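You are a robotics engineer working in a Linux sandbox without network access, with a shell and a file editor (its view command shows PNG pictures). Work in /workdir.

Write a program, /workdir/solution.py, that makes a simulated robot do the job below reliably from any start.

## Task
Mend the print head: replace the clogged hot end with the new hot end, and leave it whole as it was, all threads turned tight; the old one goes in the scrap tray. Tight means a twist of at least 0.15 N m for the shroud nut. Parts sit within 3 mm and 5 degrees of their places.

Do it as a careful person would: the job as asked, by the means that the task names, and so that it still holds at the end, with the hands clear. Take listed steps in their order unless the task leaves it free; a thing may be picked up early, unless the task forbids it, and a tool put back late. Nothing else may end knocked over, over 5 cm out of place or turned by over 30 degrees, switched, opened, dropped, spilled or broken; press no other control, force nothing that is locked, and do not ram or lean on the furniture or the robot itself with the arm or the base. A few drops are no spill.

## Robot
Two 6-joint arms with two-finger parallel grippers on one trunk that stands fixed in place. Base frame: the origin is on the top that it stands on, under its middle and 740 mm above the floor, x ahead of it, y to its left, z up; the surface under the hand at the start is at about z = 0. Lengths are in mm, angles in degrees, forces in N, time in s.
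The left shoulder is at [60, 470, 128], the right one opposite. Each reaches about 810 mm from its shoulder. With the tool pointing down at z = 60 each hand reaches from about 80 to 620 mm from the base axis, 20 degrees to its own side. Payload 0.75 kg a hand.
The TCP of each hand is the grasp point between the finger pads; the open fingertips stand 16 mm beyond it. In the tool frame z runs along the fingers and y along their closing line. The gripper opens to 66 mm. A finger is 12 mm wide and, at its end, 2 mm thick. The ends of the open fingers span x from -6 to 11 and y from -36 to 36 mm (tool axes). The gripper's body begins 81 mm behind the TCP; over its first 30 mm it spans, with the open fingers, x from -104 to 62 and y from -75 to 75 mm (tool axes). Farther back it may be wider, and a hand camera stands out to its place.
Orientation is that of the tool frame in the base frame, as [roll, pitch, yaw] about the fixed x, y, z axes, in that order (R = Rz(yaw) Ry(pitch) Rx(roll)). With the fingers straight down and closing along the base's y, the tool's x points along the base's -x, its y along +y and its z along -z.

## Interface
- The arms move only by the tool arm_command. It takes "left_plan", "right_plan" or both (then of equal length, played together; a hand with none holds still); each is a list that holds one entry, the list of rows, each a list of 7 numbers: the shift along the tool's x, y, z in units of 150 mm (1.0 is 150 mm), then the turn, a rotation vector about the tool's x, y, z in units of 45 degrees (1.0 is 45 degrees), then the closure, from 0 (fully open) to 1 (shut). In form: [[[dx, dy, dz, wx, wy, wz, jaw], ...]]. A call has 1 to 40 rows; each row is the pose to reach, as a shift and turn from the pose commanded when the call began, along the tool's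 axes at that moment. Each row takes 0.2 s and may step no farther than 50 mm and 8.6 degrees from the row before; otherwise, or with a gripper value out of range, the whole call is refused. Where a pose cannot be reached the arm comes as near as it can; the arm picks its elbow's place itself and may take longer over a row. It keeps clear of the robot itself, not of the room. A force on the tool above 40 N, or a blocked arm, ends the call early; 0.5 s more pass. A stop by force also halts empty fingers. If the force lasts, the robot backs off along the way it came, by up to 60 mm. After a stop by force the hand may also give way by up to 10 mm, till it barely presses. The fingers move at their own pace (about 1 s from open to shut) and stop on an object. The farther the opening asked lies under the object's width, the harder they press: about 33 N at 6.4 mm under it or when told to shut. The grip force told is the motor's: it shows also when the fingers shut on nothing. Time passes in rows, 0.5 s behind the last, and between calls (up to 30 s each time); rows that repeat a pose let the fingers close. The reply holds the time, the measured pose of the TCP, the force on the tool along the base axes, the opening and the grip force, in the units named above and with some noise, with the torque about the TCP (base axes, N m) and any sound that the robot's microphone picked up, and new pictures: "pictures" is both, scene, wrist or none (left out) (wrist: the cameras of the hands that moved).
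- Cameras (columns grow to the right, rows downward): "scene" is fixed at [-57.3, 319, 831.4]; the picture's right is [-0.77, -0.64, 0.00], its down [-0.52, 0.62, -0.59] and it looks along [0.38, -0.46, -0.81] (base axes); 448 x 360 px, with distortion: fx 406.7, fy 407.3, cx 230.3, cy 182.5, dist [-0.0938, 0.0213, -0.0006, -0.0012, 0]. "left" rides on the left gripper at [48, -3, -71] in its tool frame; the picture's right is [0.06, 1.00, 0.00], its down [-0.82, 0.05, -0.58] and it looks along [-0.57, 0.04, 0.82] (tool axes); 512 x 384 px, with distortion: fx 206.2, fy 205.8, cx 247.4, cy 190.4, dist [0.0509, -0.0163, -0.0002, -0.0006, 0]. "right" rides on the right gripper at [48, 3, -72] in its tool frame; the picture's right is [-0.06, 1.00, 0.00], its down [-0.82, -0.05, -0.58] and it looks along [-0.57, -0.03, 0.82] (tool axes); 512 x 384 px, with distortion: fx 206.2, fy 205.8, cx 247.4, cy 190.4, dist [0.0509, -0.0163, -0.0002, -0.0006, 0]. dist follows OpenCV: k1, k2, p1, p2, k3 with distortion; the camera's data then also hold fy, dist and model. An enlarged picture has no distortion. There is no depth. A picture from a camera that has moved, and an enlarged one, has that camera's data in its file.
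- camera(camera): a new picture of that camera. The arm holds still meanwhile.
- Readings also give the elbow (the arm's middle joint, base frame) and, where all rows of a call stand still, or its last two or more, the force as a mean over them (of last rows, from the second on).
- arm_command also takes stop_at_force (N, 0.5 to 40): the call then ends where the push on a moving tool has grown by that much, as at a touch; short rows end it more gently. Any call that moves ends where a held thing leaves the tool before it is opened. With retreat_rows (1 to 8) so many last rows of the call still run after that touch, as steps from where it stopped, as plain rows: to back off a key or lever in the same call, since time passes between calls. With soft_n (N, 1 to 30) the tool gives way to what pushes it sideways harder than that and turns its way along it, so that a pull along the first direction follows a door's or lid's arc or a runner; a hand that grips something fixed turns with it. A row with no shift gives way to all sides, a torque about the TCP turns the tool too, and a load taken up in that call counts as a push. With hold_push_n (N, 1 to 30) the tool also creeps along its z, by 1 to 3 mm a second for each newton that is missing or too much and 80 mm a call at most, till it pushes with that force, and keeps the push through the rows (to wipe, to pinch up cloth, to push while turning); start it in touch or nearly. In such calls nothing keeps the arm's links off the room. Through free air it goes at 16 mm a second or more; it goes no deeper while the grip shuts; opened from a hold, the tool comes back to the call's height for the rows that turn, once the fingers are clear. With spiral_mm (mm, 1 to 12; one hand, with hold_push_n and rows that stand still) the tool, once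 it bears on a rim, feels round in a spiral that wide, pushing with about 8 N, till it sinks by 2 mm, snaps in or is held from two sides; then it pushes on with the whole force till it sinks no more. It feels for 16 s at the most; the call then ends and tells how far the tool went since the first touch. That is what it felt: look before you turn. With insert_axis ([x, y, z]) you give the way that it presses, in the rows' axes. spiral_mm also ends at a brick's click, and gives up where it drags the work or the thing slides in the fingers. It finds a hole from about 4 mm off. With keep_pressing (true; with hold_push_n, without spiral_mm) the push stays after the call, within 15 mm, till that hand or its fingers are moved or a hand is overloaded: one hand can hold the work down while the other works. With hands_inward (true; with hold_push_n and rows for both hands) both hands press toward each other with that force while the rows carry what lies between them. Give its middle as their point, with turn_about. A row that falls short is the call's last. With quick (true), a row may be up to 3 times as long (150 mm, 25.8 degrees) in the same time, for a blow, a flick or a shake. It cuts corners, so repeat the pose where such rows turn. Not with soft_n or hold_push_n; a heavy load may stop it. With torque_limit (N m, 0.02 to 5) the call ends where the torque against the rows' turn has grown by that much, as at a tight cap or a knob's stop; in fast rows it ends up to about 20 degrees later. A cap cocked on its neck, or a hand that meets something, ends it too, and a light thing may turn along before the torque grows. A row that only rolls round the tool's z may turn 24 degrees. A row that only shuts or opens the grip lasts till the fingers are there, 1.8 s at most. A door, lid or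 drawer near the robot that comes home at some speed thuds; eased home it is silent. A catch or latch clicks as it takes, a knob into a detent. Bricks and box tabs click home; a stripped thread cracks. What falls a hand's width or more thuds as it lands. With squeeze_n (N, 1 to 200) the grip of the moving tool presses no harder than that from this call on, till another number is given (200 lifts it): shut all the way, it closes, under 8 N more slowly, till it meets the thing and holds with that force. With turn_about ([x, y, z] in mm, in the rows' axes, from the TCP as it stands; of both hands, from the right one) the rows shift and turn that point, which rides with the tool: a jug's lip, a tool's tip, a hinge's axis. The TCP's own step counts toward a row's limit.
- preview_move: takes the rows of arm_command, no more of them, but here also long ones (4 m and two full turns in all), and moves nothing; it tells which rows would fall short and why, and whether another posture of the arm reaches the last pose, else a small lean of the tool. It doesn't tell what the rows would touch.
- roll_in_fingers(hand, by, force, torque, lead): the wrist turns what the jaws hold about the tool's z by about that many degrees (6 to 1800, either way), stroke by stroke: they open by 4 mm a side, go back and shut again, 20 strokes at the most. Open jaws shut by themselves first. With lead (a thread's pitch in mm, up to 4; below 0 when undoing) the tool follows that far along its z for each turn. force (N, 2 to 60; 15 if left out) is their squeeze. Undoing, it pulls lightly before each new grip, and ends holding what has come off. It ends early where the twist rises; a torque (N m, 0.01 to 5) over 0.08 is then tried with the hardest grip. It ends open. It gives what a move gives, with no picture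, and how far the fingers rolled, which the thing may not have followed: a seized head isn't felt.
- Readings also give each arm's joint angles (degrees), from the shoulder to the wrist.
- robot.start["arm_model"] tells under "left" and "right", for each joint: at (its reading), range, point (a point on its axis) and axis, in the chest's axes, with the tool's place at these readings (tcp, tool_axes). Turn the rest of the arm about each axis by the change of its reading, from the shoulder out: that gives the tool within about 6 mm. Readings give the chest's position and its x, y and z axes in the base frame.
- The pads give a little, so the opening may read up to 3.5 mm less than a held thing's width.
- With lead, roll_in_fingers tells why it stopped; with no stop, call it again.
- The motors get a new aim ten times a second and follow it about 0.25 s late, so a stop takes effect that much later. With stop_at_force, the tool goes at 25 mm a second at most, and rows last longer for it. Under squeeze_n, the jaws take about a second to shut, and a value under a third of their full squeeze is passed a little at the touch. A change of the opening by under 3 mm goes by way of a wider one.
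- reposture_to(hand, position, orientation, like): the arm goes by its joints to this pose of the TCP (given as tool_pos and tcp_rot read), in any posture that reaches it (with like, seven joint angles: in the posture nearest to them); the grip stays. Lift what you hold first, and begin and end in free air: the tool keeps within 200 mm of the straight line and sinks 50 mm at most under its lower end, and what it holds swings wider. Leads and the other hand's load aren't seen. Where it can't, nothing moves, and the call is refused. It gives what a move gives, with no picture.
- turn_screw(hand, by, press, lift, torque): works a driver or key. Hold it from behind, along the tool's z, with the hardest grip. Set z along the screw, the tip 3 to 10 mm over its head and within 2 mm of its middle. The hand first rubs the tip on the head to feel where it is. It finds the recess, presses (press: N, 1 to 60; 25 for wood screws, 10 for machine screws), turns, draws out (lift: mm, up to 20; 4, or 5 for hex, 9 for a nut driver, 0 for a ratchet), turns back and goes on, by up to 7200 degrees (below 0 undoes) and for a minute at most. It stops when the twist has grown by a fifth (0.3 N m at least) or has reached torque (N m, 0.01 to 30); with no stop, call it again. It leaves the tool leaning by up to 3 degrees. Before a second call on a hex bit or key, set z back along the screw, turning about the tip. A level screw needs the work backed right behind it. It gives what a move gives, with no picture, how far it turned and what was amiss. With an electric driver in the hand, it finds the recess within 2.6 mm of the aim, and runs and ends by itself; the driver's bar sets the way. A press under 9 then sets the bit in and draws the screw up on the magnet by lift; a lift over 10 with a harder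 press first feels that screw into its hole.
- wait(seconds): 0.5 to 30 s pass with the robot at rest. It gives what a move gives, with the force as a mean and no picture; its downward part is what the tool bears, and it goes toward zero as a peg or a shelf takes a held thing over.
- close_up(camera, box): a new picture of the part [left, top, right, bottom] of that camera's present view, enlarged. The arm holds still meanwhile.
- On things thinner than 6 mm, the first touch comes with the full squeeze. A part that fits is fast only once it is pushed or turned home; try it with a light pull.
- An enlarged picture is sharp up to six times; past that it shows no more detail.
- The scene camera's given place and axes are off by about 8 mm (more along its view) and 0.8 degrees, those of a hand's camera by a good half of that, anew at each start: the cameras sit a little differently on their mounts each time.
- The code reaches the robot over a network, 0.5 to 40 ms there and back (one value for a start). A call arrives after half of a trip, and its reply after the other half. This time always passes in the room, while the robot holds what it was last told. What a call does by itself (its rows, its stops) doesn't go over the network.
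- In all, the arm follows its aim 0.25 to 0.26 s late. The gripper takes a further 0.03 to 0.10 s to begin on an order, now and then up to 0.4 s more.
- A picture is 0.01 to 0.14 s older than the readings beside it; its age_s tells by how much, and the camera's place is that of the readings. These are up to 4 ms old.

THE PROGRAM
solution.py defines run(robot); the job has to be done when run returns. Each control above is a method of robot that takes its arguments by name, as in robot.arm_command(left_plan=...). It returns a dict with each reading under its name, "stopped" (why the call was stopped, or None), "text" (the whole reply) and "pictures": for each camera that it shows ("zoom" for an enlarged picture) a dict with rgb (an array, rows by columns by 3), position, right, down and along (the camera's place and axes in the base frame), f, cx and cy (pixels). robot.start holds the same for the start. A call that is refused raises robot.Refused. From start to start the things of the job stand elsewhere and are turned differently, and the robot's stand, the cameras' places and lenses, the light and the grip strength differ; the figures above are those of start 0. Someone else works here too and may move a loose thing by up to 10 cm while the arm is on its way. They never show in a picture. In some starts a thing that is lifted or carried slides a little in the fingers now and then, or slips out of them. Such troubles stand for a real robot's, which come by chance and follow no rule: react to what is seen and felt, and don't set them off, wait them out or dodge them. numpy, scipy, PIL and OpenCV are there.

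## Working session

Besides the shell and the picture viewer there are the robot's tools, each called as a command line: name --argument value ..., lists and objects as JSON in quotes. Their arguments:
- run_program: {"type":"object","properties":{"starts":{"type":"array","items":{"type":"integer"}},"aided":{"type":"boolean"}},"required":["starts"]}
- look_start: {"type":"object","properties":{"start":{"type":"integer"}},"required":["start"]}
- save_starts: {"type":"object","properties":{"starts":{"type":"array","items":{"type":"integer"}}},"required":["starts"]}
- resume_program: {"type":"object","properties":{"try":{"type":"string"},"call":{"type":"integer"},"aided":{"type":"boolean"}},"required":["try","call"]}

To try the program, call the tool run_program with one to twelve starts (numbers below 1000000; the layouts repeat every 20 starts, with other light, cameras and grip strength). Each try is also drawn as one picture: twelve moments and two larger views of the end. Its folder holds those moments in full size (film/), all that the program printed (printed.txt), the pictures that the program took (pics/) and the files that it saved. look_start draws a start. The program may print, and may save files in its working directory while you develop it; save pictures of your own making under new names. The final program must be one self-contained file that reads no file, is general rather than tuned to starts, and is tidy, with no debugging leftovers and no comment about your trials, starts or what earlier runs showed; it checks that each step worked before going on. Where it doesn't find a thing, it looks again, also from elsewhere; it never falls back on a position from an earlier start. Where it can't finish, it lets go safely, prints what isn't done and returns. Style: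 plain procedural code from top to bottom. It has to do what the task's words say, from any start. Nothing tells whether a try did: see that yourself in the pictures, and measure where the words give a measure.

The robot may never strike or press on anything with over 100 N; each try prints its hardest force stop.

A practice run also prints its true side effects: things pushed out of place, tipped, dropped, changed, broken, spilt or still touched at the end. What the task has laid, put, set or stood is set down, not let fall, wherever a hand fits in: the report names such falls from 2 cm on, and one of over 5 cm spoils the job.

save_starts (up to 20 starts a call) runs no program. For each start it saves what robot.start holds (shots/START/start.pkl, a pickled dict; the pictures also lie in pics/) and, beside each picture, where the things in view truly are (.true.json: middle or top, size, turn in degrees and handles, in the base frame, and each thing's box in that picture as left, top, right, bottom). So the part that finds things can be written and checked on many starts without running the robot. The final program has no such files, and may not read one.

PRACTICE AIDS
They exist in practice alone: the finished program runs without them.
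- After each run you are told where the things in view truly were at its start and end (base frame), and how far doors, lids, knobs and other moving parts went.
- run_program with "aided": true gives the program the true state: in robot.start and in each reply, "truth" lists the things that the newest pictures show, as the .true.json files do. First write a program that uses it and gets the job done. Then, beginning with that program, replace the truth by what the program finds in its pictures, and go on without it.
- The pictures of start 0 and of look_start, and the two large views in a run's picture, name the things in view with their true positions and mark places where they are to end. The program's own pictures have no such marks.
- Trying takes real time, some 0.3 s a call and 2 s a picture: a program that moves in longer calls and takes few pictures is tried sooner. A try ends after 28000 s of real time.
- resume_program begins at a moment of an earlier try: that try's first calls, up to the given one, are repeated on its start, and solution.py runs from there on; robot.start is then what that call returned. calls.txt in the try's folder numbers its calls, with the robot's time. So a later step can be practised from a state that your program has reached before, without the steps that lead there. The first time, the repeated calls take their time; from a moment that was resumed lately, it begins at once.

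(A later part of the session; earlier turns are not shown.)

```bash
cd /workdir; cat src/d_arm.py src/e_see.py
```

```text
# ---------------------------------------------------------------- moving an arm

JOINTS = [0, 1, 3, 4, 5, 6]
FULL_OPENING = 66.0
POINTING_DOWN = np.diag([-1.0, 1, -1, 1])
USUAL_DRAG = np.array([0.15, 0.8, 0.5, 0.22, 0.22, 0.2])
MOST_SAG = np.array([2, 2, 2, 2.5, 2.5, 4])


class Setback(Exception):
    """A step did not work; the message says what was seen or felt."""


def make_arm(robot, name):
    start, model = robot.start, robot.start["arm_model"][name]
    chest, tool = np.eye(4), np.eye(4)
    chest[:3, :3], chest[:3, 3] = np.transpose(start["chest axes"]), start["chest position"]
    tool[:3, :3], tool[:3, 3] = Rotation.from_matrix(np.transpose(model["tool_axes"])).as_matrix(), model["tcp"]
    arm = dict(robot=robot, name=name, zero=np.array(model["at"])[JOINTS], tool=chest @ tool,
               limits=np.array(model["range"])[JOINTS], points=apply(chest, np.array(model["point"])[JOINTS]),
               axes=unit(np.array(model["axis"])[JOINTS]) @ chest[:3, :3].T,
               bias=np.zeros(6),                      # true joint angles minus those read
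               sag=np.array([0, -0.35, 0, 0, 0, 0]),  # aim minus angle, midway through the friction
               drag=USUAL_DRAG,                       # how far a moving joint trails that
               gap=start[name + "_opening"])
    take_readings(arm, start)
    arm["aim"] = arm["q"].copy()
    arm["mount"] = inv(forward(arm, arm["q"])[0]) @ make_view(start["pictures"][name])["given"]
    return arm


def forward(arm, q):
    """The tool's pose at these joint angles, and its shift and turn per degree of each."""
    T, axes, points = np.eye(4), [], []
    for axis, point, angle in zip(arm["axes"], arm["points"], q - arm["zero"]):
        axes.append(T[:3, :3] @ axis)
        points.append(apply(T, point))
        link = pose(turn=axis * angle)
        link[:3, 3] = point - link[:3, :3] @ point
        T = T @ link
    T = T @ arm["tool"]
    return T, np.vstack([np.radians(np.cross(axes, T[:3, 3] - points)).T, np.transpose(axes)])


def solve(arm, target, q):
    for _ in range(40):
        T, J = forward(arm, q)
        error = np.r_[target[:3, 3] - T[:3, 3], turn_of(target @ inv(T))]
        if norm(error) < 0.005:
            break
        step = np.linalg.solve(J.T @ J + 1e-3 * np.eye(6), J.T @ error)
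        q = q + step / max(1, np.abs(step[:5]).max() / 15)
        q[:5] = np.clip(q[:5], *arm["limits"][:5].T)
    return q


def take_readings(arm, reply):
    name = arm["name"]
    T = pose(reply[name + "_tool_pos"])
    T[:3, :3] = Rotation.from_euler("xyz", reply[name + "_tcp_rot"], degrees=True).as_matrix()
    arm["q"] = solve(arm, T, np.array(reply[name + "_joint angles"])[JOINTS])
    arm["opening"] = reply[name + "_opening"]


def hand(arm):
    """Where the tool truly is, as far as known."""
    return forward(arm, arm["q"] + arm["bias"])[0]


def stretch(arm, T):
    """The distance from shoulder to wrist for this tool pose, as a share of the arm's length."""
    shoulder, elbow, wrist = arm["points"][[1, 2, 4]]
    return norm(apply(T @ inv(arm["tool"]), wrist) - shoulder) / (norm(elbow - shoulder) + norm(wrist - elbow))


def within_reach(arm, T):
    """The pose, leant outward as far as the arm's length makes necessary."""
    axis = unit(np.cross(T[:3, 3] - arm["points"][1], [0, 0, 1]))
    for angle in np.arange(0, 60, 0.5):
        leant = turned(T, T[:3, 3], axis * angle)
        if stretch(arm, leant) < 0.99:
            break
    return leant


def command(arm, rows, aim, **options):
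    """Plays rows that end at this joint aim; a stop leaves the aim where the arm is. Returns why it stopped."""
    reply = arm["robot"].arm_command(**{arm["name"] + "_plan": [np.array(rows).tolist()]}, **options)
    take_readings(arm, reply)
    if "out of reach" in reply["text"] and not reply["stopped"]:
        arm["aim"] = arm["q"] + arm["sag"]
        return "the %s arm fell short" % arm["name"]
    arm["aim"] = arm["q"].copy() if reply["stopped"] else aim
    return reply["stopped"]


def send(arm, aims):
    """Plays a list of joint aims, in as many rows and calls as that takes."""
    steps = []
    for before, aim in zip([arm["aim"]] + aims, aims):
        size = max(apart(forward(arm, before)[0], forward(arm, aim)[0]) / (49, 8.5))
        steps += list(np.linspace(before, aim, 2 if size < 1 else int(2 * size) + 2)[1:])
    while steps:
        begin, rows = inv(forward(arm, arm["aim"])[0]), []
        for aim in steps[:40]:
            change = begin @ forward(arm, aim)[0]
            if norm(turn_of(change)) > 170:
                break
            rows.append(np.r_[change[:3, 3] / 150, turn_of(change) / 45, 1 - arm["gap"] / FULL_OPENING])
        stopped = command(arm, rows, steps[len(rows) - 1])
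        if stopped:
            raise Setback(stopped)
        steps = steps[len(rows):]


def follow(arm, path, free=True):
    """Runs through joint angles, aiming ahead by the friction, and relaxes at the end. Free moves teach the friction."""
    steps = np.diff(np.vstack([arm["q"], path]), axis=0)
    ways = np.sign(steps) * (np.abs(steps).sum(0) > 0.04)
    aims = list(path + arm["sag"] + arm["drag"] * ways)
    send(arm, [arm["q"] + arm["sag"] + 0.8 * arm["drag"] * ways[0]] + aims + [aims[-1], path[-1] + arm["sag"]])
    if free:
        sure = (np.abs(steps[-3:].sum(0)) > 0.15) & (ways[-3:] == ways[-1]).all(0)
        short = np.clip(path[-1] - arm["q"], -0.6, 0.6) * sure
        beyond = path[-1] - np.clip(path[-1], arm["q"] - arm["drag"] - 0.15, arm["q"] + arm["drag"] + 0.15)
        arm["sag"] = np.clip(arm["sag"] + 0.3 * short + 0.6 * np.clip(beyond, -0.8, 0.8), -MOST_SAG, MOST_SAG)
        arm["drag"] = np.clip(arm["drag"] + 0.08 * short * ways[-1], 0.5 * USUAL_DRAG, 1.5 * USUAL_DRAG)


def line_to(arm, begin, target, pace):
    """Joint angles along a straight line from the angles begin to a true pose, pace mm apart."""
    here = forward(arm, begin + arm["bias"])[0]
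    end = solve(arm, within_reach(arm, target), begin + arm["bias"])
    end[5] = np.clip(wrap(end[5]), *(arm["limits"][5] + [3, -3]))
    change = end - arm["bias"] - begin
    turn = max(norm(turn_of(inv(here) @ target)), abs(change[5] - change[0]))
    count = int(max(norm(target[:3, 3] - here[:3, 3]) / pace, turn / 6.5)) + 1
    path = []
    for share in np.arange(1, count + 1) / count:
        q = begin + arm["bias"] + change * share
        T = forward(arm, q)[0]
        T[:3, 3] = here[:3, 3] + (target[:3, 3] - here[:3, 3]) * share
        path.append(solve(arm, within_reach(arm, T), q) - arm["bias"])
    return path


def move(arm, *targets, pace=22.0, free=True):
    path = [arm["q"]]
    for target in targets:
        path += line_to(arm, path[-1], target, pace)
    follow(arm, np.array(path[1:]), free)


def wiggle(arm, target):
    """Moves slowly while the wrist swings the fingertips round a small circle."""
    path = np.array(line_to(arm, arm["q"], target, norm(target[:3, 3] - hand(arm)[:3, 3]) / 8.5))
    path[:-1, 3:5] += ring(0.28, count=len(path) - 1)
    follow(arm, path, free=False)


def settle(arm, target, point=(0, 0, 16), within=0.45):
    """Brings a point of the tool onto its place, unless something is in the way; the wrist makes the last corrections."""
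    stalls = []
    for _ in range(6):
        T, J = forward(arm, arm["q"] + arm["bias"])
        miss, turn, sag = apply(target, point) - apply(T, point), turn_of(target @ inv(T)), arm["sag"]
        if (np.abs([norm(miss[:2]), miss[2], norm(turn[:2]), turn[2]]) > np.add(within, (1.5, 0.7, 0.5, 2.5))).any():
            move(arm, target, pace=6)
            held_up = miss[2] < -2.5 and hand(arm)[2, 3] > T[2, 3] - 0.4
            stalls = stalls + [sag] if held_up or (apart(T, hand(arm)) < (0.3, 0.7)).all() else []
        elif norm(miss[:2]) > within or abs(turn[2]) > 1.5 * within:
            J[:3] += np.radians(np.cross(J[3:].T, T[:3, :3] @ point)).T
            step = np.linalg.solve(J[np.ix_([0, 1, 5], [3, 4, 5])], np.r_[miss[:2], turn[2]])
            follow(arm, (arm["q"] + np.r_[0, 0, 0, step])[None])
        else:
            return
        if len(stalls) == 2:
            arm["sag"] = stalls[0]
            return


def set_gap(arm, gap):
    arm["gap"] = min(gap, FULL_OPENING)
    send(arm, [arm["aim"]])


def roll(arm, angle, rate=24, **options):
    """Lets the fingers reach their opening, then turns the tool about its axis, anticlockwise as seen from above.

    Returns whether the torque ended the turn.
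    """
    angles = np.linspace(0, angle, int(abs(angle) / rate) + 2)
    rows = [[0, 0, 0, 0, 0, -angle / 45, 1 - arm["gap"] / FULL_OPENING] for angle in angles]
    stopped = command(arm, rows, arm["aim"] + [0, 0, 0, 0, 0, angle * roll_sense(arm)], **options)
    if stopped and "torque" not in stopped:
        raise Setback(stopped)
    return bool(stopped)


def roll_sense(arm):
    """1 if the last joint counts anticlockwise with the tool pointing down, else -1."""
    return -np.sign(arm["axes"][5] @ arm["tool"][:3, 2])


def room_to_roll(arm, way):
    """How far the wrist can still roll, anticlockwise for way 1 and clockwise for -1."""
    return arm["limits"][5, 1] - 10 - way * arm["aim"][5] * roll_sense(arm)


# ---------------------------------------------------------------- knowing where things are
# A thing is "on" the table, the head, the tray or a hand, and "at" is its pose there.
# One that has fallen over or onto something is "astray"; while its place is unknown, it is on None.

TABLE_CORNER, TABLE_SIZE = np.array([-100, -480]), np.array([720, 960])
UNSEEN = (None, 0.0)
TIPPED = [pose(turn=(x, y, 0)) for tilt, count in ((20, 6), (42, 8), (66, 8), (90, 8), (135, 8), (180, 1))
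          for x, y in ring(tilt, count=count)]


def place_of(job, thing):
    if thing["on"] in job["arms"]:
        return hand(job["arms"][thing["on"]]) @ thing["at"]
    if thing["on"] in job["things"]:
        return job["things"][thing["on"]]["at"] @ thing["at"]
    return thing["at"]


def things_on(job, holder):
    return [thing for thing in job["things"].values() if thing["on"] == holder]


def pieces(job, thing):
    """The shapes of a thing and of all that sits on it, in its frame."""
    return [(thing["shape"], np.eye(4))] + [(part["shape"], part["at"]) for part in things_on(job, thing["name"])]


def others_than(job, thing):
    return [other for other in job["things"].values() if other is not thing and other["on"] not in (None, thing["name"])]


def surroundings(job, thing, view):
    """The other known shapes that the view may show."""
    group = []
    for other in others_than(job, thing):
        pixels = project(view, apply(place_of(job, other), other["shape"]["corners"]))
        if in_picture(view, np.clip(0, pixels.min(0), pixels.max(0))):
            group.append((other["shape"], place_of(job, other)))
    return group


def relief(job, thing, margin):
    """A map, one pixel to the mm, of how high the other things stand within a margin of each place on the table."""
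    heights = np.zeros(TABLE_SIZE[::-1], np.float32)
    solids = [apply(place_of(job, other), solid["corners"]) for other in others_than(job, thing)
              if other["on"] not in job["arms"] for solid in other["shape"]["solids"]]
    for corners in sorted(solids + job["felt"], key=lambda corners: corners[:, 2].max()):
        fill_hull(heights, corners[:, :2] - TABLE_CORNER, corners[:, 2].max(), margin)
    return heights


def height_over(heights, points):
    cells = np.clip(points[..., :2] - TABLE_CORNER, 0, TABLE_SIZE - 1).round().astype(int)
    return points[..., 2] - heights[cells[..., 1], cells[..., 0]]


def look(job, camera, points=None, margin=0.0):
    """An undistorted view, enlarged to hold the points and a margin (mm) round them."""
    lens, arm = make_view(job["robot"].start["pictures"][camera]), job["arms"].get(camera)
    lens["T"] = hand(arm) @ arm["mount"] if arm else job["scene shift"] @ lens["T"]
    size = np.array(lens["rgb"].shape[1::-1], float)
    low, high = np.zeros(2), size
    if points is not None:
        pixels = project(lens, np.vstack([points + (x, y, 0) for x, y in ring(margin, count=8)]))
        low, high = np.clip(pixels.min(0), 0, size), np.clip(pixels.max(0), 0, size)
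    half = size / 2 * np.clip(((high - low) / size).max(), 1 / 6, 1)
    middle = np.clip((low + high) / 2, half, size - half)
    reply = job["robot"].close_up(camera=camera, box=np.r_[middle - half, middle + half].round().tolist())
    view = make_view(reply["pictures"]["zoom"], lens["T"])
    if arm:
        view["fingers"] = [(fingers(arm["opening"]), inv(arm["mount"]))]
    return view


def calibrate_camera(job, arm):
    """Finds how the camera sits on the hand from the outline of the open fingers against the table."""
    view = look(job, arm["name"], apply(hand(arm), [(0, -40, 5), (0, 40, 5)]), 12)
    light = view["rgb"].max(2)
    view.update(T=arm["mount"], fingers=[], rgb=np.dstack([np.maximum(light, 0.3 * np.percentile(light, 80))] * 3))
    shape = fingers(arm["opening"])
    for guess in [np.eye(4)] + [pose((x, y, 0)) for x, y in ring(6, count=4)]:
        shift, share = fit(view, [(shape, guess)], [], arm["mount"], [4, 4, 4, 0.3, 0.3, 0.4], FAR, creases=False)
        if share > 0.9:
            arm["mount"] = inv(shift @ guess) @ arm["mount"]
            return True
    return False


def measure(job, view, thing, guess, slack):
    """The thing's pose near a guess and the share of its edges found; UNSEEN unless edges and paints agree."""
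    group, others = pieces(job, thing), surroundings(job, thing, view)

    def fitted(start, reaches, doubt=0.0):
        shift, share = fit(view, moved(start, group), others, start @ pose(thing["middle"]), slack, reaches)
        if thing["handled"] and view["fingers"]:  # the wrong side up often fits too, but only sunk into the table
            doubt += 0.03 * max(0, -5 - corners_of(moved(shift @ start, group))[:, 2].min())
        return shift @ start, share - doubt

    best, share = guess, 0.0
    for miss, reaches in [(None, NEAR), (None, FAR)] + [(miss, None) for miss in thing["near_misses"]]:
        close = share > 0.45
        start = guess if miss is None else (best if close else guess) @ miss
        best, share = best_of((best, share), fitted(start, reaches or (NEAR if close else FAR)))
        if share > 0.78:
            break
    if thing["fallen"] and share > 0.55 and thing["on"] not in job["arms"]:
        best, share = best_of((best, share), *[fitted(best @ roll, NEAR[2:], 0.02) for roll in thing["rolls"]])
    keys = None if thing["name"] == "head" and thing["on"] else thing["keys"]
    if share < 0.6 or keys and likely_poses(view, group, others, keys, [best])[0][0] < 0.55:
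        return UNSEEN
    return best, share


def best_of(*measured):
    return max(measured, key=lambda entry: entry[1])


def alike(thing, first, second):
    changes = [inv(first) @ second @ flip for flip in [np.eye(4)] + thing["flips"]]
    return any(tilt_of(T) < 15 and abs(wrap(yaw_of(T), thing["period"])) < 23 for T in changes)


def search(job, camera, thing):
    """Looks through all that a camera shows of the table for the thing, however it lies, and measures it."""
    wide, group, heights = look(job, camera), pieces(job, thing), relief(job, thing, 0)
    points = np.vstack([thing["shape"]["samples"][::4, 0], (0, 0, 0)])

    def rest(T):
        placed = apply(T, points)
        ray = wide["T"][:3, 3] - placed.mean(0)
        shifts = np.outer(np.arange(72, -1, -3) - placed[:, 2].min(), ray / ray[2])
        sunk = (height_over(heights, placed + shifts[1:, None]) < -2).mean(1) > 0.03
        return pose(shifts[np.argmax(np.r_[sunk, True])]) @ T

    def guesses(place, tips, period):
        yaws = yaw_of(thing["at"]) + wrap(np.arange(0, period, 15), period)
        return [rest(pose(place, (0, 0, yaw)) @ tip @ inv(pose(thing["middle"]))) for tip in tips for yaw in yaws]

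    def measured(view, poses, count, slack):
        ranked = likely_poses(view, group, surroundings(job, thing, view), thing["keys"], poses, rest)
        tried, best = [], UNSEEN
        for overlap, T in ranked:
            if overlap < 0.3 or len(tried) == count or best[1] > 0.9:
                break
            if not any(alike(thing, T, other) for other in tried):
                tried.append(T)
                best = best_of(best, measure(job, view, thing, T, slack))
        return best

    places = patches(wide, surroundings(job, thing, wide), thing["keys"][0], thing["middle"][2], thing["area"])
    for place in [place for place in places if not ((place[:2] - TABLE_CORNER) // TABLE_SIZE).any()][:3]:
        upright = guesses(place, [np.eye(4)], thing["period"])
        view = look(job, camera, np.vstack([corners_of(moved(T, group)) for T in upright]), 15)
        seen, share = measured(view, upright, 3, [8, 8, 8, 3, 3, 8])
        if thing["handled"] and share < 0.88:
            fallen, fallen_share = measured(view, upright + guesses(place, TIPPED, 360), 10, [12] * 6)
            seen, share = best_of((seen, share), (fallen, fallen_share - 0.05))
        if seen is not None:
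            return seen, share
    return UNSEEN


def levelled(T, pivot, angle=None):
    """The pose, tipped about a point till it is upright, or by an angle toward that."""
    return turned(T, pivot, unit(np.cross(T[:3, 2], (0, 0, 1))) * (tilt_of(T) if angle is None else angle))


def plainest(thing, seen, former):
    """Of the poses that come to the same, the most upright one; of equally upright ones, the least changed."""
    twins = [seen @ flip @ pose(turn=(0, 0, yaw))
             for flip in [np.eye(4)] + thing["flips"] for yaw in range(0, 360, thing["period"])]
    return min(twins, key=lambda T: tilt_of(T) + 0.2 * apart(former, T)[1])


def seated(part, at):
    """Whether this pose on the head is the part's home; a nut may stand anywhere on its thread."""
    error = inv(part["home"]) @ at
    if part["threaded"]:
        return norm(error[:2, 3]) < 3.5 and error[2, 3] < THREAD_LENGTH + 3.5 and tilt_of(error) < 6
    return norm(error[:2, 3]) < 2.6 and error[2, 3] < 1.8 and tilt_of(error) < 3.2 and abs(yaw_of(error)) < 4


def note_place(job, thing, seen):
    """Files a thing that lies at this pose as on the head, in the tray, on the table or astray."""
    head, tray = job["things"]["head"], job["things"]["tray"]
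    in_tray = (np.abs(apply(inv(tray["at"]) @ seen, thing["shape"]["corners"])) < (56, 76, 34)).all()
    if thing["handled"] and in_tray:
        thing.update(on="tray", at=inv(tray["at"]) @ seen)
    elif "home" in thing and seated(thing, inv(head["at"]) @ seen):
        thing.update(on="head", at=inv(head["at"]) @ seen)
    elif not thing["handled"] or tilt_of(seen) < 6 and abs(seen[2, 3]) < 7:
        thing.update(on="table", at=levelled(seen, apply(seen, thing["middle"])))
    else:
        thing.update(on="astray", at=seen, fallen=True)


def sight_at(job, arm, thing, slack):
    """Measures a thing near where it should be with a hand's camera."""
    expected = place_of(job, thing)
    view = look(job, arm["name"], corners_of(moved(expected, pieces(job, thing))), 12)
    return measure(job, view, thing, expected, slack)


def sight(job, arm, thing):
    """Measures where a thing lies with a hand's camera; what it can't find there becomes unknown."""
    seen, share = sight_at(job, arm, thing, [3, 3, 3, 1, 1, 8]) if thing["on"] else UNSEEN
    if seen is None or share < 0.8 and thing["on"] != "head":
        thing.update(at=place_of(job, thing), on=None)
        seen, share = best_of((seen, share), search(job, arm["name"], thing))
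    if seen is None:
        return False
    seen = plainest(thing, seen, place_of(job, thing))
    thing.update(at=seen, on="astray")
    from_hand = inv(hand(arm)) @ seen
    if "home" in thing and norm(seen[:3, 3] - apply(job["things"]["head"]["at"], thing["home"][:3, 3])) < 25:
        sight_head(job, arm)
    note_place(job, thing, hand(arm) @ from_hand)
    return True


def sight_head(job, arm):
    """Tells from a look at the print head how the hand truly stands."""
    head = job["things"]["head"]
    seen, _ = sight_at(job, arm, head, [3, 3, 3, 1, 1, 2])
    if seen is not None:
        arm["bias"] = solve(arm, head["at"] @ inv(seen) @ hand(arm), arm["q"] + arm["bias"]) - arm["q"]
    return seen is not None


def sight_in_hand(job, arm, part):
    """Measures how a part sits in the fingers, also after it has slid or swung between the pads."""
    expected, T = place_of(job, part), hand(arm)
    seen, _ = sight_at(job, arm, part, [2, 2, 2, 2, 2, 4])
    if seen is None:
        view = look(job, arm["name"], apply(expected, part["shape"]["corners"]), 20)
        swung = [turned(expected, apply(T, (3, 0, 11)), T[:3, 1] * angle) for angle in range(-72, 73, 12)]
        seen, _ = best_of(*[measure(job, view, part, guess, [6] * 6) for guess in swung])
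    if seen is not None:
        part["at"] = inv(T) @ seen
    return seen is not None
```

```bash
cd /workdir; cat src/f_way.py; cat src/h_run.py
```

```text
# ---------------------------------------------------------------- finding room

EASY_STRETCH = 0.94
TRUNK_ROOM = 175.0
HAND_OUTLINE = [(x, y * s, z) for x, y in ((-104, 25), (-30, 75), (30, 75), (62, 22))
                for s in SIDES for z in (-81, -111)]


def facing_down(x, y, z, yaw=0.0):
    return pose((x, y, z), (0, 0, yaw)) @ POINTING_DOWN


def drawn_back(T, distance):
    return T @ pose((0, 0, -distance))


def side_of(arm):
    return np.sign(arm["points"][0, 1])


def resting_pose(arm):
    return facing_down(210, 370 * side_of(arm), 200)


def far_edge(job):
    """How far ahead the hands may turn freely; the leaflet stands behind the print head."""
    head = job["things"]["head"]
    return max(TRUNK_ROOM, head["at"][0, 3] + 10) if head["on"] else np.inf


def hand_points(opening):
    shape = fingers(opening)
    corners = shape["corners"].reshape(-1, 2, 4, 3)
    between = np.linspace(corners[:, 0], corners[:, 1], 5).reshape(-1, 3)
    return np.vstack([shape["samples"][::8, 0], between, HAND_OUTLINE])


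def strain(arm, T):
    """The arm's stretch while it handles a thing at this pose."""
    return stretch(arm, facing_down(*(T[:3, 3] + (0, 0, 40))))


def nearest_arm(job, *poses):
    return min(job["arms"].values(), key=lambda arm: max(strain(arm, T) for T in poses))


def crampedness(job, T):
    """Grows where the hand at this pose nears the leaflet, the trunk or a shoulder."""
    outline = apply(T, HAND_OUTLINE + [(x, y, -220) for x, y in ring(40, count=4)])[:, :2]
    hull = cv2.convexHull(outline.astype(np.float32))
    posts = [((0, 0), 30)] + [(arm["points"][0, :2], 80) for arm in job["arms"].values()]
    gap = min(-cv2.pointPolygonTest(hull, middle, True) - radius for middle, radius in posts)
    return max(0, outline[:, 0].max() - far_edge(job) - 100) + max(0, 32 - gap) + 6 * max(0, -gap)


def failures(job, T):
    """How often the present step has gone wrong near this tool pose."""
    return sum((apart(T, other) < (50, 25)).all() for other in job["tried"])


def awkwardness(job, arm, T):
    """Grows where a tool pose is cramped or nears the arm's limits."""
    q = solve(arm, within_reach(arm, T), arm["q"])
    distance, angle = apart(T, forward(arm, q)[0])
    limits = distance + angle / 4 + max(0, abs(wrap(q[5])) - 162) + max(0, 12 - q[4])
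    return (crampedness(job, T) + 20 * limits + 0.02 * abs(wrap(q[5]) - arm["q"][5])
            + max(0, abs(q[3]) - 45) + 2 * max(0, 25 - q[4]))


def grip_of(part, way):
    """The tool's pose in the part's frame."""
    return facing_down(0, 0, part["tips"] + 16, way) @ pose((-part["ahead"], 0, 0))


def grips_well(part):
    """Whether the fingers hold the part near enough to one of its proper grips to put it in."""
    grip = inv(part["at"])
    ways = [yaw_of(grip @ POINTING_DOWN)] if part["threaded"] else part["ways"]
    errors = [inv(grip_of(part, way)) @ grip for way in ways]
    return any(norm(turn_of(error)) < 12 and (np.abs(apply(error, (0, 0, 16)) - (0, 0, 15)) < (4, 3, 3.5)).all()
               for error in errors)


def righted(part, grip, points):
    """The part's most upright pose on the table that keeps the hand's points above it, and the turn that is left.

    With a finger on its underside it is stood on an end if it can be; from there the next grip rights it.
    """
    on_end = abs(grip[2, 1]) > 0.7 and len(part["stands"]) > 0
    footing = min(part["stands"] if on_end else [np.eye(4)] + part["flips"],
                  key=lambda footing: tilt_of(POINTING_DOWN @ inv(grip) @ footing))
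    T = POINTING_DOWN @ inv(grip) @ footing
    for angle in np.linspace(min(tilt_of(T), 58), 0, 20):
        tipped = levelled(T, (0, 0, 0), angle) @ inv(footing)
        tipped = pose(-np.r_[tipped[:2, 3], apply(tipped, part["shape"]["corners"])[:, 2].min()]) @ tipped
        if (apply(tipped @ grip, points)[:, 2] > np.where(points[:, 2] > -20, -4, 2)).all():
            break
    return tipped, tilt_of(T) - angle + 90 * on_end


def leaning_grips(part):
    """Grips round the part's middle from all sides, also with the pads a little aside or less deep."""
    return [roll @ pose(part["middle"], (0, 0, way)) @ pose(turn=(0, lean, 0)) @ facing_down(ahead, 0, 16 - depth)
            for roll in [np.eye(4)] + part["rolls"] for way in part["ways"] for lean in range(0, 360, 9)
            for ahead, depth in ((3, 4), (0, 3), (6, 3), (3, 0))]


def best_grip(job, arm, part, later):
    """The handiest grip that leaves the fingers room and hasn't just failed; it may lean where the part lies badly."""
    here, points, heights = place_of(job, part), hand_points(part["gap"]), relief(job, part, 2)

    def trouble(T):
        if part["on"] == "head":
            return 0
        sunk = max(0, 1 - height_over(heights, apply(T, points)).min())
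        return 25 * sunk + 0.3 * (180 - tilt_of(T)) + crampedness(job, T) + 40 * failures(job, T)

    grips = [grip_of(part, way) for way in part["ways"]]
    costs = [10.0 * (k > 0 and not part["threaded"]) + trouble(here @ grip) for k, grip in enumerate(grips)]
    if part["on"] == "astray" or min(costs) > 60:
        for grip in leaning_grips(part):
            if tilt_of(here @ grip) > 124:
                grips.append(grip)
                costs.append(30 + trouble(here @ grip) + righted(part, grip, points)[1]
                             + 0.2 * (180 - tilt_of(grip)) + 8 * (apply(inv(grip), part["middle"])[2] - 8))
    return grips[min(np.argsort(costs)[:60],
                     key=lambda k: costs[k] + sum(awkwardness(job, arm, T @ grips[k]) for T in [here, *later]))]


def free_spot(job, arm, part, takers):
    """A pose on the bare table for the held part, near the head and within the takers' reach."""
    grip, head, points = inv(part["at"]), job["things"]["head"]["at"], hand_points(part["gap"])
    lying = righted(part, grip, points)[0]
    points = np.vstack([part["shape"]["samples"][::8, 0], apply(grip, points)])
    places = [pose((x, y, 0)) for x in np.arange(100, far_edge(job), 15) for y in np.arange(-300, 301, 15)]
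    strains = np.array([max(strain(taker, T) for taker in takers) for T in places])
    costs = [norm(T[:3, 3] - apply(head, (-28, 0, 0))) + 4 * max(0, TRUNK_ROOM - norm(T[:2, 3])) for T in places]
    costs += 500 * np.maximum(strains, 0.7) + 3000 * (np.maximum(strains, 0.9) + (strains > EASY_STRETCH - 0.01))
    yaws = np.arange(-135, 181, 45)
    turns = [pose(turn=(0, 0, yaw_of(place_of(job, part) @ inv(lying)) + yaw)) @ lying for yaw in yaws]
    spots = np.array([T @ turn for T in places for turn in turns])
    costs = np.add.outer(costs, 0.25 * np.abs(yaws)).ravel()
    points = np.array([apply(T, points) for T in spots])
    points[..., 2] = np.maximum(points[..., 2] - 5, 0)
    for margin, cost in ((6, 3000), (13, 300), (21, 60), (30, 40)):
        costs += cost * (height_over(relief(job, part, margin), points).min(1) < 0)
    tools = spots @ grip
    return spots[min(np.argsort(costs)[:120],
                     key=lambda k: costs[k] + awkwardness(job, arm, tools[k]) + 200 * failures(job, tools[k]))]


def go_over(job, arm, target):
    """Goes up, across and down to a tool pose, clear of all that stands on the table."""
    start = hand(arm)
    stops = [start.copy(), start.copy(), target.copy(), target.copy()]
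    if abs(wrap(solve(arm, within_reach(arm, target), arm["q"])[5]) - arm["q"][5]) > 30:
        for T in stops[1:3]:
            T[0, 3] = np.clip(T[0, 3], TRUNK_ROOM, far_edge(job))
    lean = 180 - min(tilt_of(start), tilt_of(target))
    route = np.vstack([np.linspace(a[:3, 3], b[:3, 3], 30) for a, b in zip(stops, stops[1:])]) * (1, 1, 0)
    top = max(10, -height_over(relief(job, arm, int(70 + 2 * lean)), route).min())
    loads = [apply(part["at"], part["shape"]["corners"]) for part in things_on(job, arm["name"])]
    hanging = max(T[2, 3] - apply(T, np.vstack(loads + [(0, 0, 16)]))[:, 2].min() for T in stops)
    for T in stops:
        T[2, 3] = max(T[2, 3], top + hanging + 16 + lean / 3)
    move(arm, *stops, target, pace=22 if loads else 34)


def travel(job, arm, target):
    """Sends the other hand out of the way first."""
    for other in job["arms"].values():
        if other is not arm and norm(hand(other)[:2, 3] - resting_pose(other)[:2, 3]) > 60:
            go_over(job, other, resting_pose(other))
    go_over(job, arm, target)
    settle(arm, within_reach(arm, target), within=6)


def confirmed(job, arm, thing):
    """Whether a thing is seen in the same place from a step aside, as its picture on the leaflet would not be."""
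    first = place_of(job, thing)
    move(arm, pose((0, 30 * side_of(arm), 25)) @ hand(arm))
    seen, _ = sight_at(job, arm, thing, [3, 3, 3, 2, 2, 4])
    if seen is None or apart(first, seen)[0] > 8:
        thing.update(at=first, on=None)
    return thing["on"] is not None


def find(job, thing):
    """Looks for a thing from near its last place, then with the scene camera, then from all round."""
    def look_from(arm, lookouts):
        for x, y, z, yaw in lookouts:
            arm["gap"] = arm["gap"] if things_on(job, arm["name"]) else FULL_OPENING
            travel(job, arm, facing_down(np.clip(x, TRUNK_ROOM, far_edge(job)), y, z, yaw * side_of(arm)))
            thing.update(at=place_of(job, thing), on=None)
            if sight(job, arm, thing) and confirmed(job, arm, thing):
                return True
        return False

    def look_closely():
        place = place_of(job, thing)
        arm, (x, y, z) = nearest_arm(job, place), place[:3, 3]
        yaws = (0, -90, -180)[::-1 if x < TRUNK_ROOM - 40 else 1]
        if thing["name"] == "tray":
            return look_from(arm, [(x, y + aside, 240, yaw) for yaw in yaws[::2] for aside in (110, -110)])
        return look_from(arm, [(x, y, 170, yaw) for yaw in yaws])

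    if thing["at"][:3, 3].any() and look_closely():
        return
    arm = nearest_arm(job, thing["at"])
    travel(job, arm, resting_pose(arm))
    seen, _ = search(job, "scene", thing)
    if seen is not None:
        thing["at"] = thing["from afar"] = seen
        if look_closely():
            return
    for arm in job["arms"].values():
        lookouts = [(x, 130 * side_of(arm), 290, yaw) for x, yaw in ((200, 0), (250, 80), (250, -90), (300, -180))]
        if look_from(arm, lookouts) and look_closely():
            return
    raise Setback("the %s is nowhere to be seen" % thing["name"])


# ---------------------------------------------------------------- the job

def make_job(robot):
    plain = dict(threaded=False, near_misses=[], flips=[], rolls=[], stands=[],
                 on=None, at=np.eye(4), handled=False, fallen=False, dropped=False, tries=0, height=0.0)
    return {"robot": robot, "scene shift": np.eye(4), "felt": [], "tried": [], "upset": False,
            "things": {name: {**plain, **thing, "name": name} for name, thing in THINGS.items()},
            "arms": {name: make_arm(robot, name) for name in ("left", "right")}}


def calibrate_arms(job):
    """Fits the print head's place and the joints' zero errors to two views from each hand."""
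    head, arms, views = job["things"]["head"], list(job["arms"].values()), []
    for arm in sorted(arms, key=lambda arm: strain(arm, head["at"])):
        for x, y, z, yaw in ((-70, 10, 150, 0), (-50, 150, 170, -50)):
            place = apply(head["at"], (x, 0, z)) + (0, y * side_of(arm), 0)
            travel(job, arm, facing_down(*place, yaw * side_of(arm)))
            seen, _ = search(job, arm["name"], head)
            if seen is not None:
                views.append((arm, arm["q"], inv(hand(arm)) @ seen))
    if len({arm["name"] for arm, _, _ in views}) < 2:
        raise Setback("a hand's camera can't make out the print head")

    def misses(values):
        head["at"] = pose((*values[:2], 0), (0, 0, values[2]))
        arms[0]["bias"], arms[1]["bias"] = values[3:].reshape(2, 6).copy()
        errors = [inv(head["at"]) @ forward(arm, q + arm["bias"])[0] @ seen for arm, q, seen in views]
        return np.concatenate([np.r_[T[:3, 3] / 0.5, turn_of(T) / 0.3] for T in errors]
                              + [arm["bias"] / (1.5, 0.4, 0.8, 2, 2, 2) for arm in arms])

    misses(least_squares(misses, np.r_[head["at"][:2, 3], yaw_of(head["at"]), np.zeros(12)]).x)


def survey(job):
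    """Calibrates the hand cameras and the arms, and finds the print head, the tray and the new hot end."""
    things, head = job["things"], job["things"]["head"]
    for arm in job["arms"].values():
        arm["gap"] = FULL_OPENING
        for yaw in (0, 40, -40):
            go_over(job, arm, resting_pose(arm) @ pose(turn=(0, 0, yaw)))
            if calibrate_camera(job, arm):
                break
    for name in NUTS + COVERS + ["clogged hot end"]:
        things[name].update(on="head", at=things[name]["home"])
    find(job, head)
    calibrate_arms(job)
    if "from afar" in head:
        job["scene shift"] = head["at"] @ inv(levelled(head["from afar"], head["from afar"][:3, 3]))
    find(job, things["tray"])
    find(job, things["new hot end"])


def check_tray(job):
    for name in ("tray", "clogged hot end"):
        find(job, job["things"][name])
    bring(job, job["things"]["clogged hot end"], "tray")


def withdraw(job):
    """Lays down whatever is still held and takes both hands away."""
    for arm in job["arms"].values():
        for part in things_on(job, arm["name"]):
            set_down(job, arm, part, free_spot(job, arm, part, [arm]))
    travel(job, job["arms"]["left"], resting_pose(job["arms"]["left"]))


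def run(robot):
    job = make_job(robot)
    things = job["things"]
    steps = [("find the print head, the tray and the new hot end", survey)]
    steps += [("take off the " + name, bring, things[name], "table") for name in NUTS + COVERS]
    steps += [("put the clogged hot end in the tray", bring, things["clogged hot end"], "tray")]
    steps += [("fit the " + name, bring, things[name], "head") for name in ["new hot end"] + COVERS[::-1]]
    steps += [("tighten the " + name, screw_down, things[name]) for name in NUTS[::-1]]
    steps += [("check the tray", check_tray)]
    while steps and persist(job, *steps[0][1:]):
        steps.pop(0)
    undone = [step[0] for step in steps] + ([] if persist(job, withdraw) else ["take the hands away"])
    print("Not done: %s." % "; ".join(undone) if undone else "The print head is mended.")
```

```bash
cd /workdir; cat src/g_job.py
```

```text
# ---------------------------------------------------------------- handling the parts

SNUG, TIGHT, FIRM = 0.1, 0.17, 0.25  # twists in N m
RUN_DOWN = 3.0  # a nut that jams higher on its thread than this is cocked


def holds(arm, part):
    return part["width"] - 4.5 < arm["opening"] < part["width"] + 3


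def reach_for(job, arm, part, later=()):
    """Sets the open fingers round a part, looking again on the way down."""
    grip, first = best_grip(job, arm, part, later), place_of(job, part)
    hover = 26 - apply(inv(grip), part["shape"]["corners"])[:, 2].min()
    arm["gap"] = FULL_OPENING
    job["tried"].append(first @ grip)
    travel(job, arm, drawn_back(first @ grip, hover + 28))
    for looks_left in range(4, -1, -1):
        if not sight(job, arm, part):
            raise Setback("the %s isn't where it was" % part["name"])
        place = place_of(job, part)
        if (apart(first, place) > (15, 25)).any() or tilt_of(place @ inv(first)) > 9:
            raise Setback("the %s lies elsewhere now" % part["name"])
        if apart(hand(arm), drawn_back(place @ grip, hover))[0] < 4 or not looks_left:
            break
        arm["gap"] = part["gap"]
        move(arm, drawn_back(place @ grip, hover), pace=10)
    target = within_reach(arm, place @ grip)
    move(arm, drawn_back(target, hover - 4), target, pace=6)
    if apart(hand(arm), target)[0] < 10:
        settle(arm, target, within=0.8)
    if apart(hand(arm), target)[0] > 5:
        raise Setback("something is in the fingers' way to the %s" % part["name"])


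def turn_nut(arm, part, angle, **options):
    """Grips and turns a nut, counting how far up its thread it is. Returns whether the torque ended the turn."""
    before, arm["gap"] = arm["q"][5], 0
    stopped = roll(arm, angle, **options)
    angle, height = (arm["q"][5] - before) * roll_sense(arm), np.clip(part["height"], 0, THREAD_LENGTH)
    part["height"] = height + THREAD_PITCH * angle / 360
    level = part["home"][2, 3] + np.clip(part["height"], 0, THREAD_LENGTH)
    part["at"] = pose((*part["at"][:2, 3], level), (0, 0, yaw_of(part["at"]) + angle))
    if not holds(arm, part):
        raise Setback("the fingers came off the %s" % part["name"])
    return stopped


def roll_back(job, arm, part, way):
    """Opens the fingers, rolls them round the nut as far as they go and centres them on it."""
    place, angle = place_of(job, part), way * room_to_roll(arm, way)
    yaw = yaw_of(inv(place) @ hand(arm) @ POINTING_DOWN)
    set_gap(arm, part["gap"])
    settle(arm, place @ grip_of(part, yaw), within=2.5)
    roll(arm, angle)
    settle(arm, place @ grip_of(part, yaw + angle), within=1.0)


def unscrew(job, arm, part):
    """Turns the nut till a light pull lifts it."""
    for _ in range(14):
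        turn_nut(arm, part, room_to_roll(arm, 1))
        if part["height"] > THREAD_LENGTH:
            before = hand(arm)
            move(arm, raised(before, 6.5), pace=3, free=False)
            if hand(arm)[2, 3] - before[2, 3] > 3.5:
                part["at"] = raised(part["at"], hand(arm)[2, 3] - before[2, 3])
                return
        roll_back(job, arm, part, -1)
    raise Setback("the %s doesn't come off" % part["name"])


def lift_clear(job, arm, part):
    points = apply(place_of(job, part), part["shape"]["samples"][:, 0])
    target = raised(hand(arm), max(12, 9 - height_over(relief(job, part, 8), points).min()))
    move(arm, target, pace=5, free=False)
    if not holds(arm, part) or hand(arm)[2, 3] < target[2, 3] - 9:
        raise Setback("the %s didn't come along" % part["name"])


def pick_up(job, arm, part, later):
    reach_for(job, arm, part, later)
    part.update(handled=True, dropped=False, tries=0)
    if part["threaded"] and part["on"] == "head":
        unscrew(job, arm, part)
    else:
        set_gap(arm, 0)
    if not holds(arm, part):
        part.update(at=place_of(job, part), on=None)
        raise Setback("the fingers missed the %s" % part["name"])
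    part.update(at=inv(hand(arm)) @ place_of(job, part), on=arm["name"])
    job["tried"].clear()
    lift_clear(job, arm, part)


def finger_below(arm):
    return abs(hand(arm)[2, 1]) > 0.5


def let_go(job, arm, part):
    """Opens the fingers and draws them back; where one lies under the part, it slides out level first."""
    part.update(at=place_of(job, part), on="astray")
    job["tried"].clear()
    set_gap(arm, part["gap"])
    if finger_below(arm):
        move(arm, pose(-28 * hand(arm)[:3, 2] * (1, 1, 0)) @ hand(arm), pace=4, free=False)
    move(arm, drawn_back(hand(arm), 34), pace=8)
    sight(job, arm, part)


def set_down(job, arm, part, spot):
    planned = part["at"]
    job["tried"].append(spot @ inv(planned))
    travel(job, arm, raised(spot, 30) @ inv(planned))
    sight_in_hand(job, arm, part)
    if not holds(arm, part) or tilt_of(inv(planned) @ part["at"]) > 12:
        raise Setback("the %s has slipped" % part["name"])
    for height in (13, 0 if finger_below(arm) else -4):
        move(arm, raised(spot, height) @ inv(part["at"]), pace=4, free=False)
        if place_of(job, part)[2, 3] - spot[2, 3] > max(height, 2) + 5:
            job["felt"].append(apply(place_of(job, part), part["shape"]["corners"]))
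            raise Setback("something lies under the %s" % part["name"])
    let_go(job, arm, part)


def scrap(job, arm, part):
    """Looks at the tray from over one of its ends, then lays the held part in its middle."""
    tray = job["things"]["tray"]
    turn = min((pose((0, 0, 4), (0, 0, yaw)) for yaw in (90, -90)),
               key=lambda T: awkwardness(job, arm, tray["at"] @ T @ inv(part["at"])))
    before = tray["at"]
    travel(job, arm, raised(before @ turn, 50) @ inv(part["at"]) @ pose((55, 0, 0)))
    if not sight(job, arm, tray) or norm(tray["at"][:3, 3] - before[:3, 3]) > 15:
        tray["on"] = None
        raise Setback("the tray isn't where it was")
    set_down(job, arm, part, tray["at"] @ turn)


def lower(job, arm, part, seat):
    """Feels the held part down onto its seat in short steps. Returns how far above it the part stays."""
    first = height = place_of(job, part)[2, 3] - seat[2, 3]
    stalls = 0
    while stalls < 3:
        step = 12 if 16 < height < first - 8 and not stalls else 5 + stalls
        wiggle(arm, raised(seat, height - step) @ inv(part["at"]))
        sunk, height = height - place_of(job, part)[2, 3] + seat[2, 3], place_of(job, part)[2, 3] - seat[2, 3]
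        stalls += sunk < 1.2
        if height < 1.2 and sunk < step - 2 or height < -4:
            break
    return height


def mount(job, arm, part):
    """Lines the held part up over its home, lowers it there and lets go; a nut is left on its thread's start."""
    home, rest = job["things"]["head"]["at"] @ part["home"], 0
    if part["threaded"]:
        yaw, rest = yaw_of(inv(home) @ place_of(job, part)), THREAD_LENGTH
        home = min((home @ pose(turn=(0, 0, yaw + turn)) for turn in (0, 60, -60)),
                   key=lambda T: awkwardness(job, arm, T @ inv(part["at"])))
    x, z = part["lead_in"][0]
    part["tries"] += 1
    travel(job, arm, home @ pose((x, 0, z + 14)) @ inv(part["at"]))
    for x, z in [(x, z + 3)] + part["lead_in"]:
        if not (holds(arm, part) and sight_in_hand(job, arm, part) and grips_well(part)):
            raise Setback("the %s has slipped" % part["name"])
        if not sight_head(job, arm):
            raise Setback("the print head can't be made out past the %s" % part["name"])
        move(arm, home @ pose((x, 0, z)) @ inv(part["at"]), pace=6)
        if (x, z) in part["lead_in"]:
            settle(arm, home @ pose((x, 0, z)) @ inv(part["at"]), part["at"][:3, 3])
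    if abs(lower(job, arm, part, raised(home, rest))) > 2.2:
        raise Setback("the %s doesn't go in" % part["name"])
    part["height"] = rest
    let_go(job, arm, part)


def bring(job, part, goal):
    """Takes a part to the table, the tray or the head, by way of the table where one grip can't do it all."""
    tray = job["things"]["tray"]
    for _ in range(10):
        for thing in [tray] * (goal == "tray") + [part]:
            if not thing["on"]:
                find(job, thing)
        if part["on"] == goal and not (goal == "tray" and part["dropped"]):
            return
        here = place_of(job, part)
        there = tray["at"] if goal == "tray" else job["things"]["head"]["at"] @ part["home"]
        arm, taker = nearest_arm(job, here, there), nearest_arm(job, there)
        if part["on"] in job["arms"]:
            arm = job["arms"][part["on"]]
        else:
            arm = arm if strain(arm, here) < EASY_STRETCH else nearest_arm(job, here)
            pick_up(job, arm, part, [there] if goal == "head" and not part["threaded"] else [])
        too_far = arm is not taker and strain(arm, there) > EASY_STRETCH
        if goal == "table" or too_far or part["tries"] > 1 or not grips_well(part):
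            set_down(job, arm, part, free_spot(job, arm, part, [arm, taker]))
        elif goal == "tray":
            scrap(job, arm, part)
        else:
            mount(job, arm, part)
    raise Setback("the %s won't stay where it is put" % part["name"])


def tighten(job, arm, part):
    """Twists a nut in short, slow strokes till it is seen to stand still under a twist that counts as tight."""
    twist = FIRM
    for _ in range(12):
        before = part["at"]
        reached = turn_nut(arm, part, -20, rate=1.2, torque_limit=twist)
        set_gap(arm, part["gap"])
        if not sight(job, arm, part) or part["on"] != "head":
            break
        if abs(wrap(yaw_of(inv(before) @ part["at"]), part["period"])) < 4:
            if reached:
                return True
            twist = TIGHT
        roll_back(job, arm, part, 1)
    return False


def screw_down(job, part):
    """Puts a nut on its stud, runs it down and tightens it; one that doesn't go down is taken off again."""
    bring(job, part, "head")
    arm = nearest_arm(job, place_of(job, part))
    reach_for(job, arm, part)
    for _ in range(13):
        if part["on"] != "head":
            break
        snug = turn_nut(arm, part, -room_to_roll(arm, -1), torque_limit=SNUG)
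        roll_back(job, arm, part, 1)
        if snug and sight(job, arm, part) and part["on"] == "head":
            part["height"] = part["at"][2, 3] - part["home"][2, 3]
            if part["height"] < RUN_DOWN and tighten(job, arm, part):
                move(arm, drawn_back(hand(arm), 34), pace=8)
                return
    if part["on"] == "head" and sight(job, arm, part) and part["at"][2, 3] - part["home"][2, 3] > RUN_DOWN:
        bring(job, part, "table")
    raise Setback("the %s doesn't come tight" % part["name"])


def back_off(job):
    """After a setback: notes what has left the fingers, frees an empty hand and lifts both clear."""
    for arm in job["arms"].values():
        if things_on(job, arm["name"]):
            take_readings(arm, job["robot"].wait(seconds=0.5))
        for part in things_on(job, arm["name"]):
            if not holds(arm, part):
                part.update(at=place_of(job, part), on=None, fallen=True, dropped=True)
        if arm["gap"] == 0 and not things_on(job, arm["name"]):
            set_gap(arm, arm["opening"] + 12)
        if hand(arm)[2, 3] < 110:
            move(arm, raised(hand(arm), 115 - hand(arm)[2, 3]), pace=8, free=False)


def persist(job, step, *arguments):
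    """Tries a step till it works, backing off after each setback. Returns whether it did."""
    for _ in range(20):
        try:
            if job["upset"]:
                back_off(job)
                job["upset"] = False
            step(job, *arguments)
            return True
        except (Setback, job["robot"].Refused) as setback:
            print("Setback: %s." % setback)
            job["upset"] = True
    return False
```

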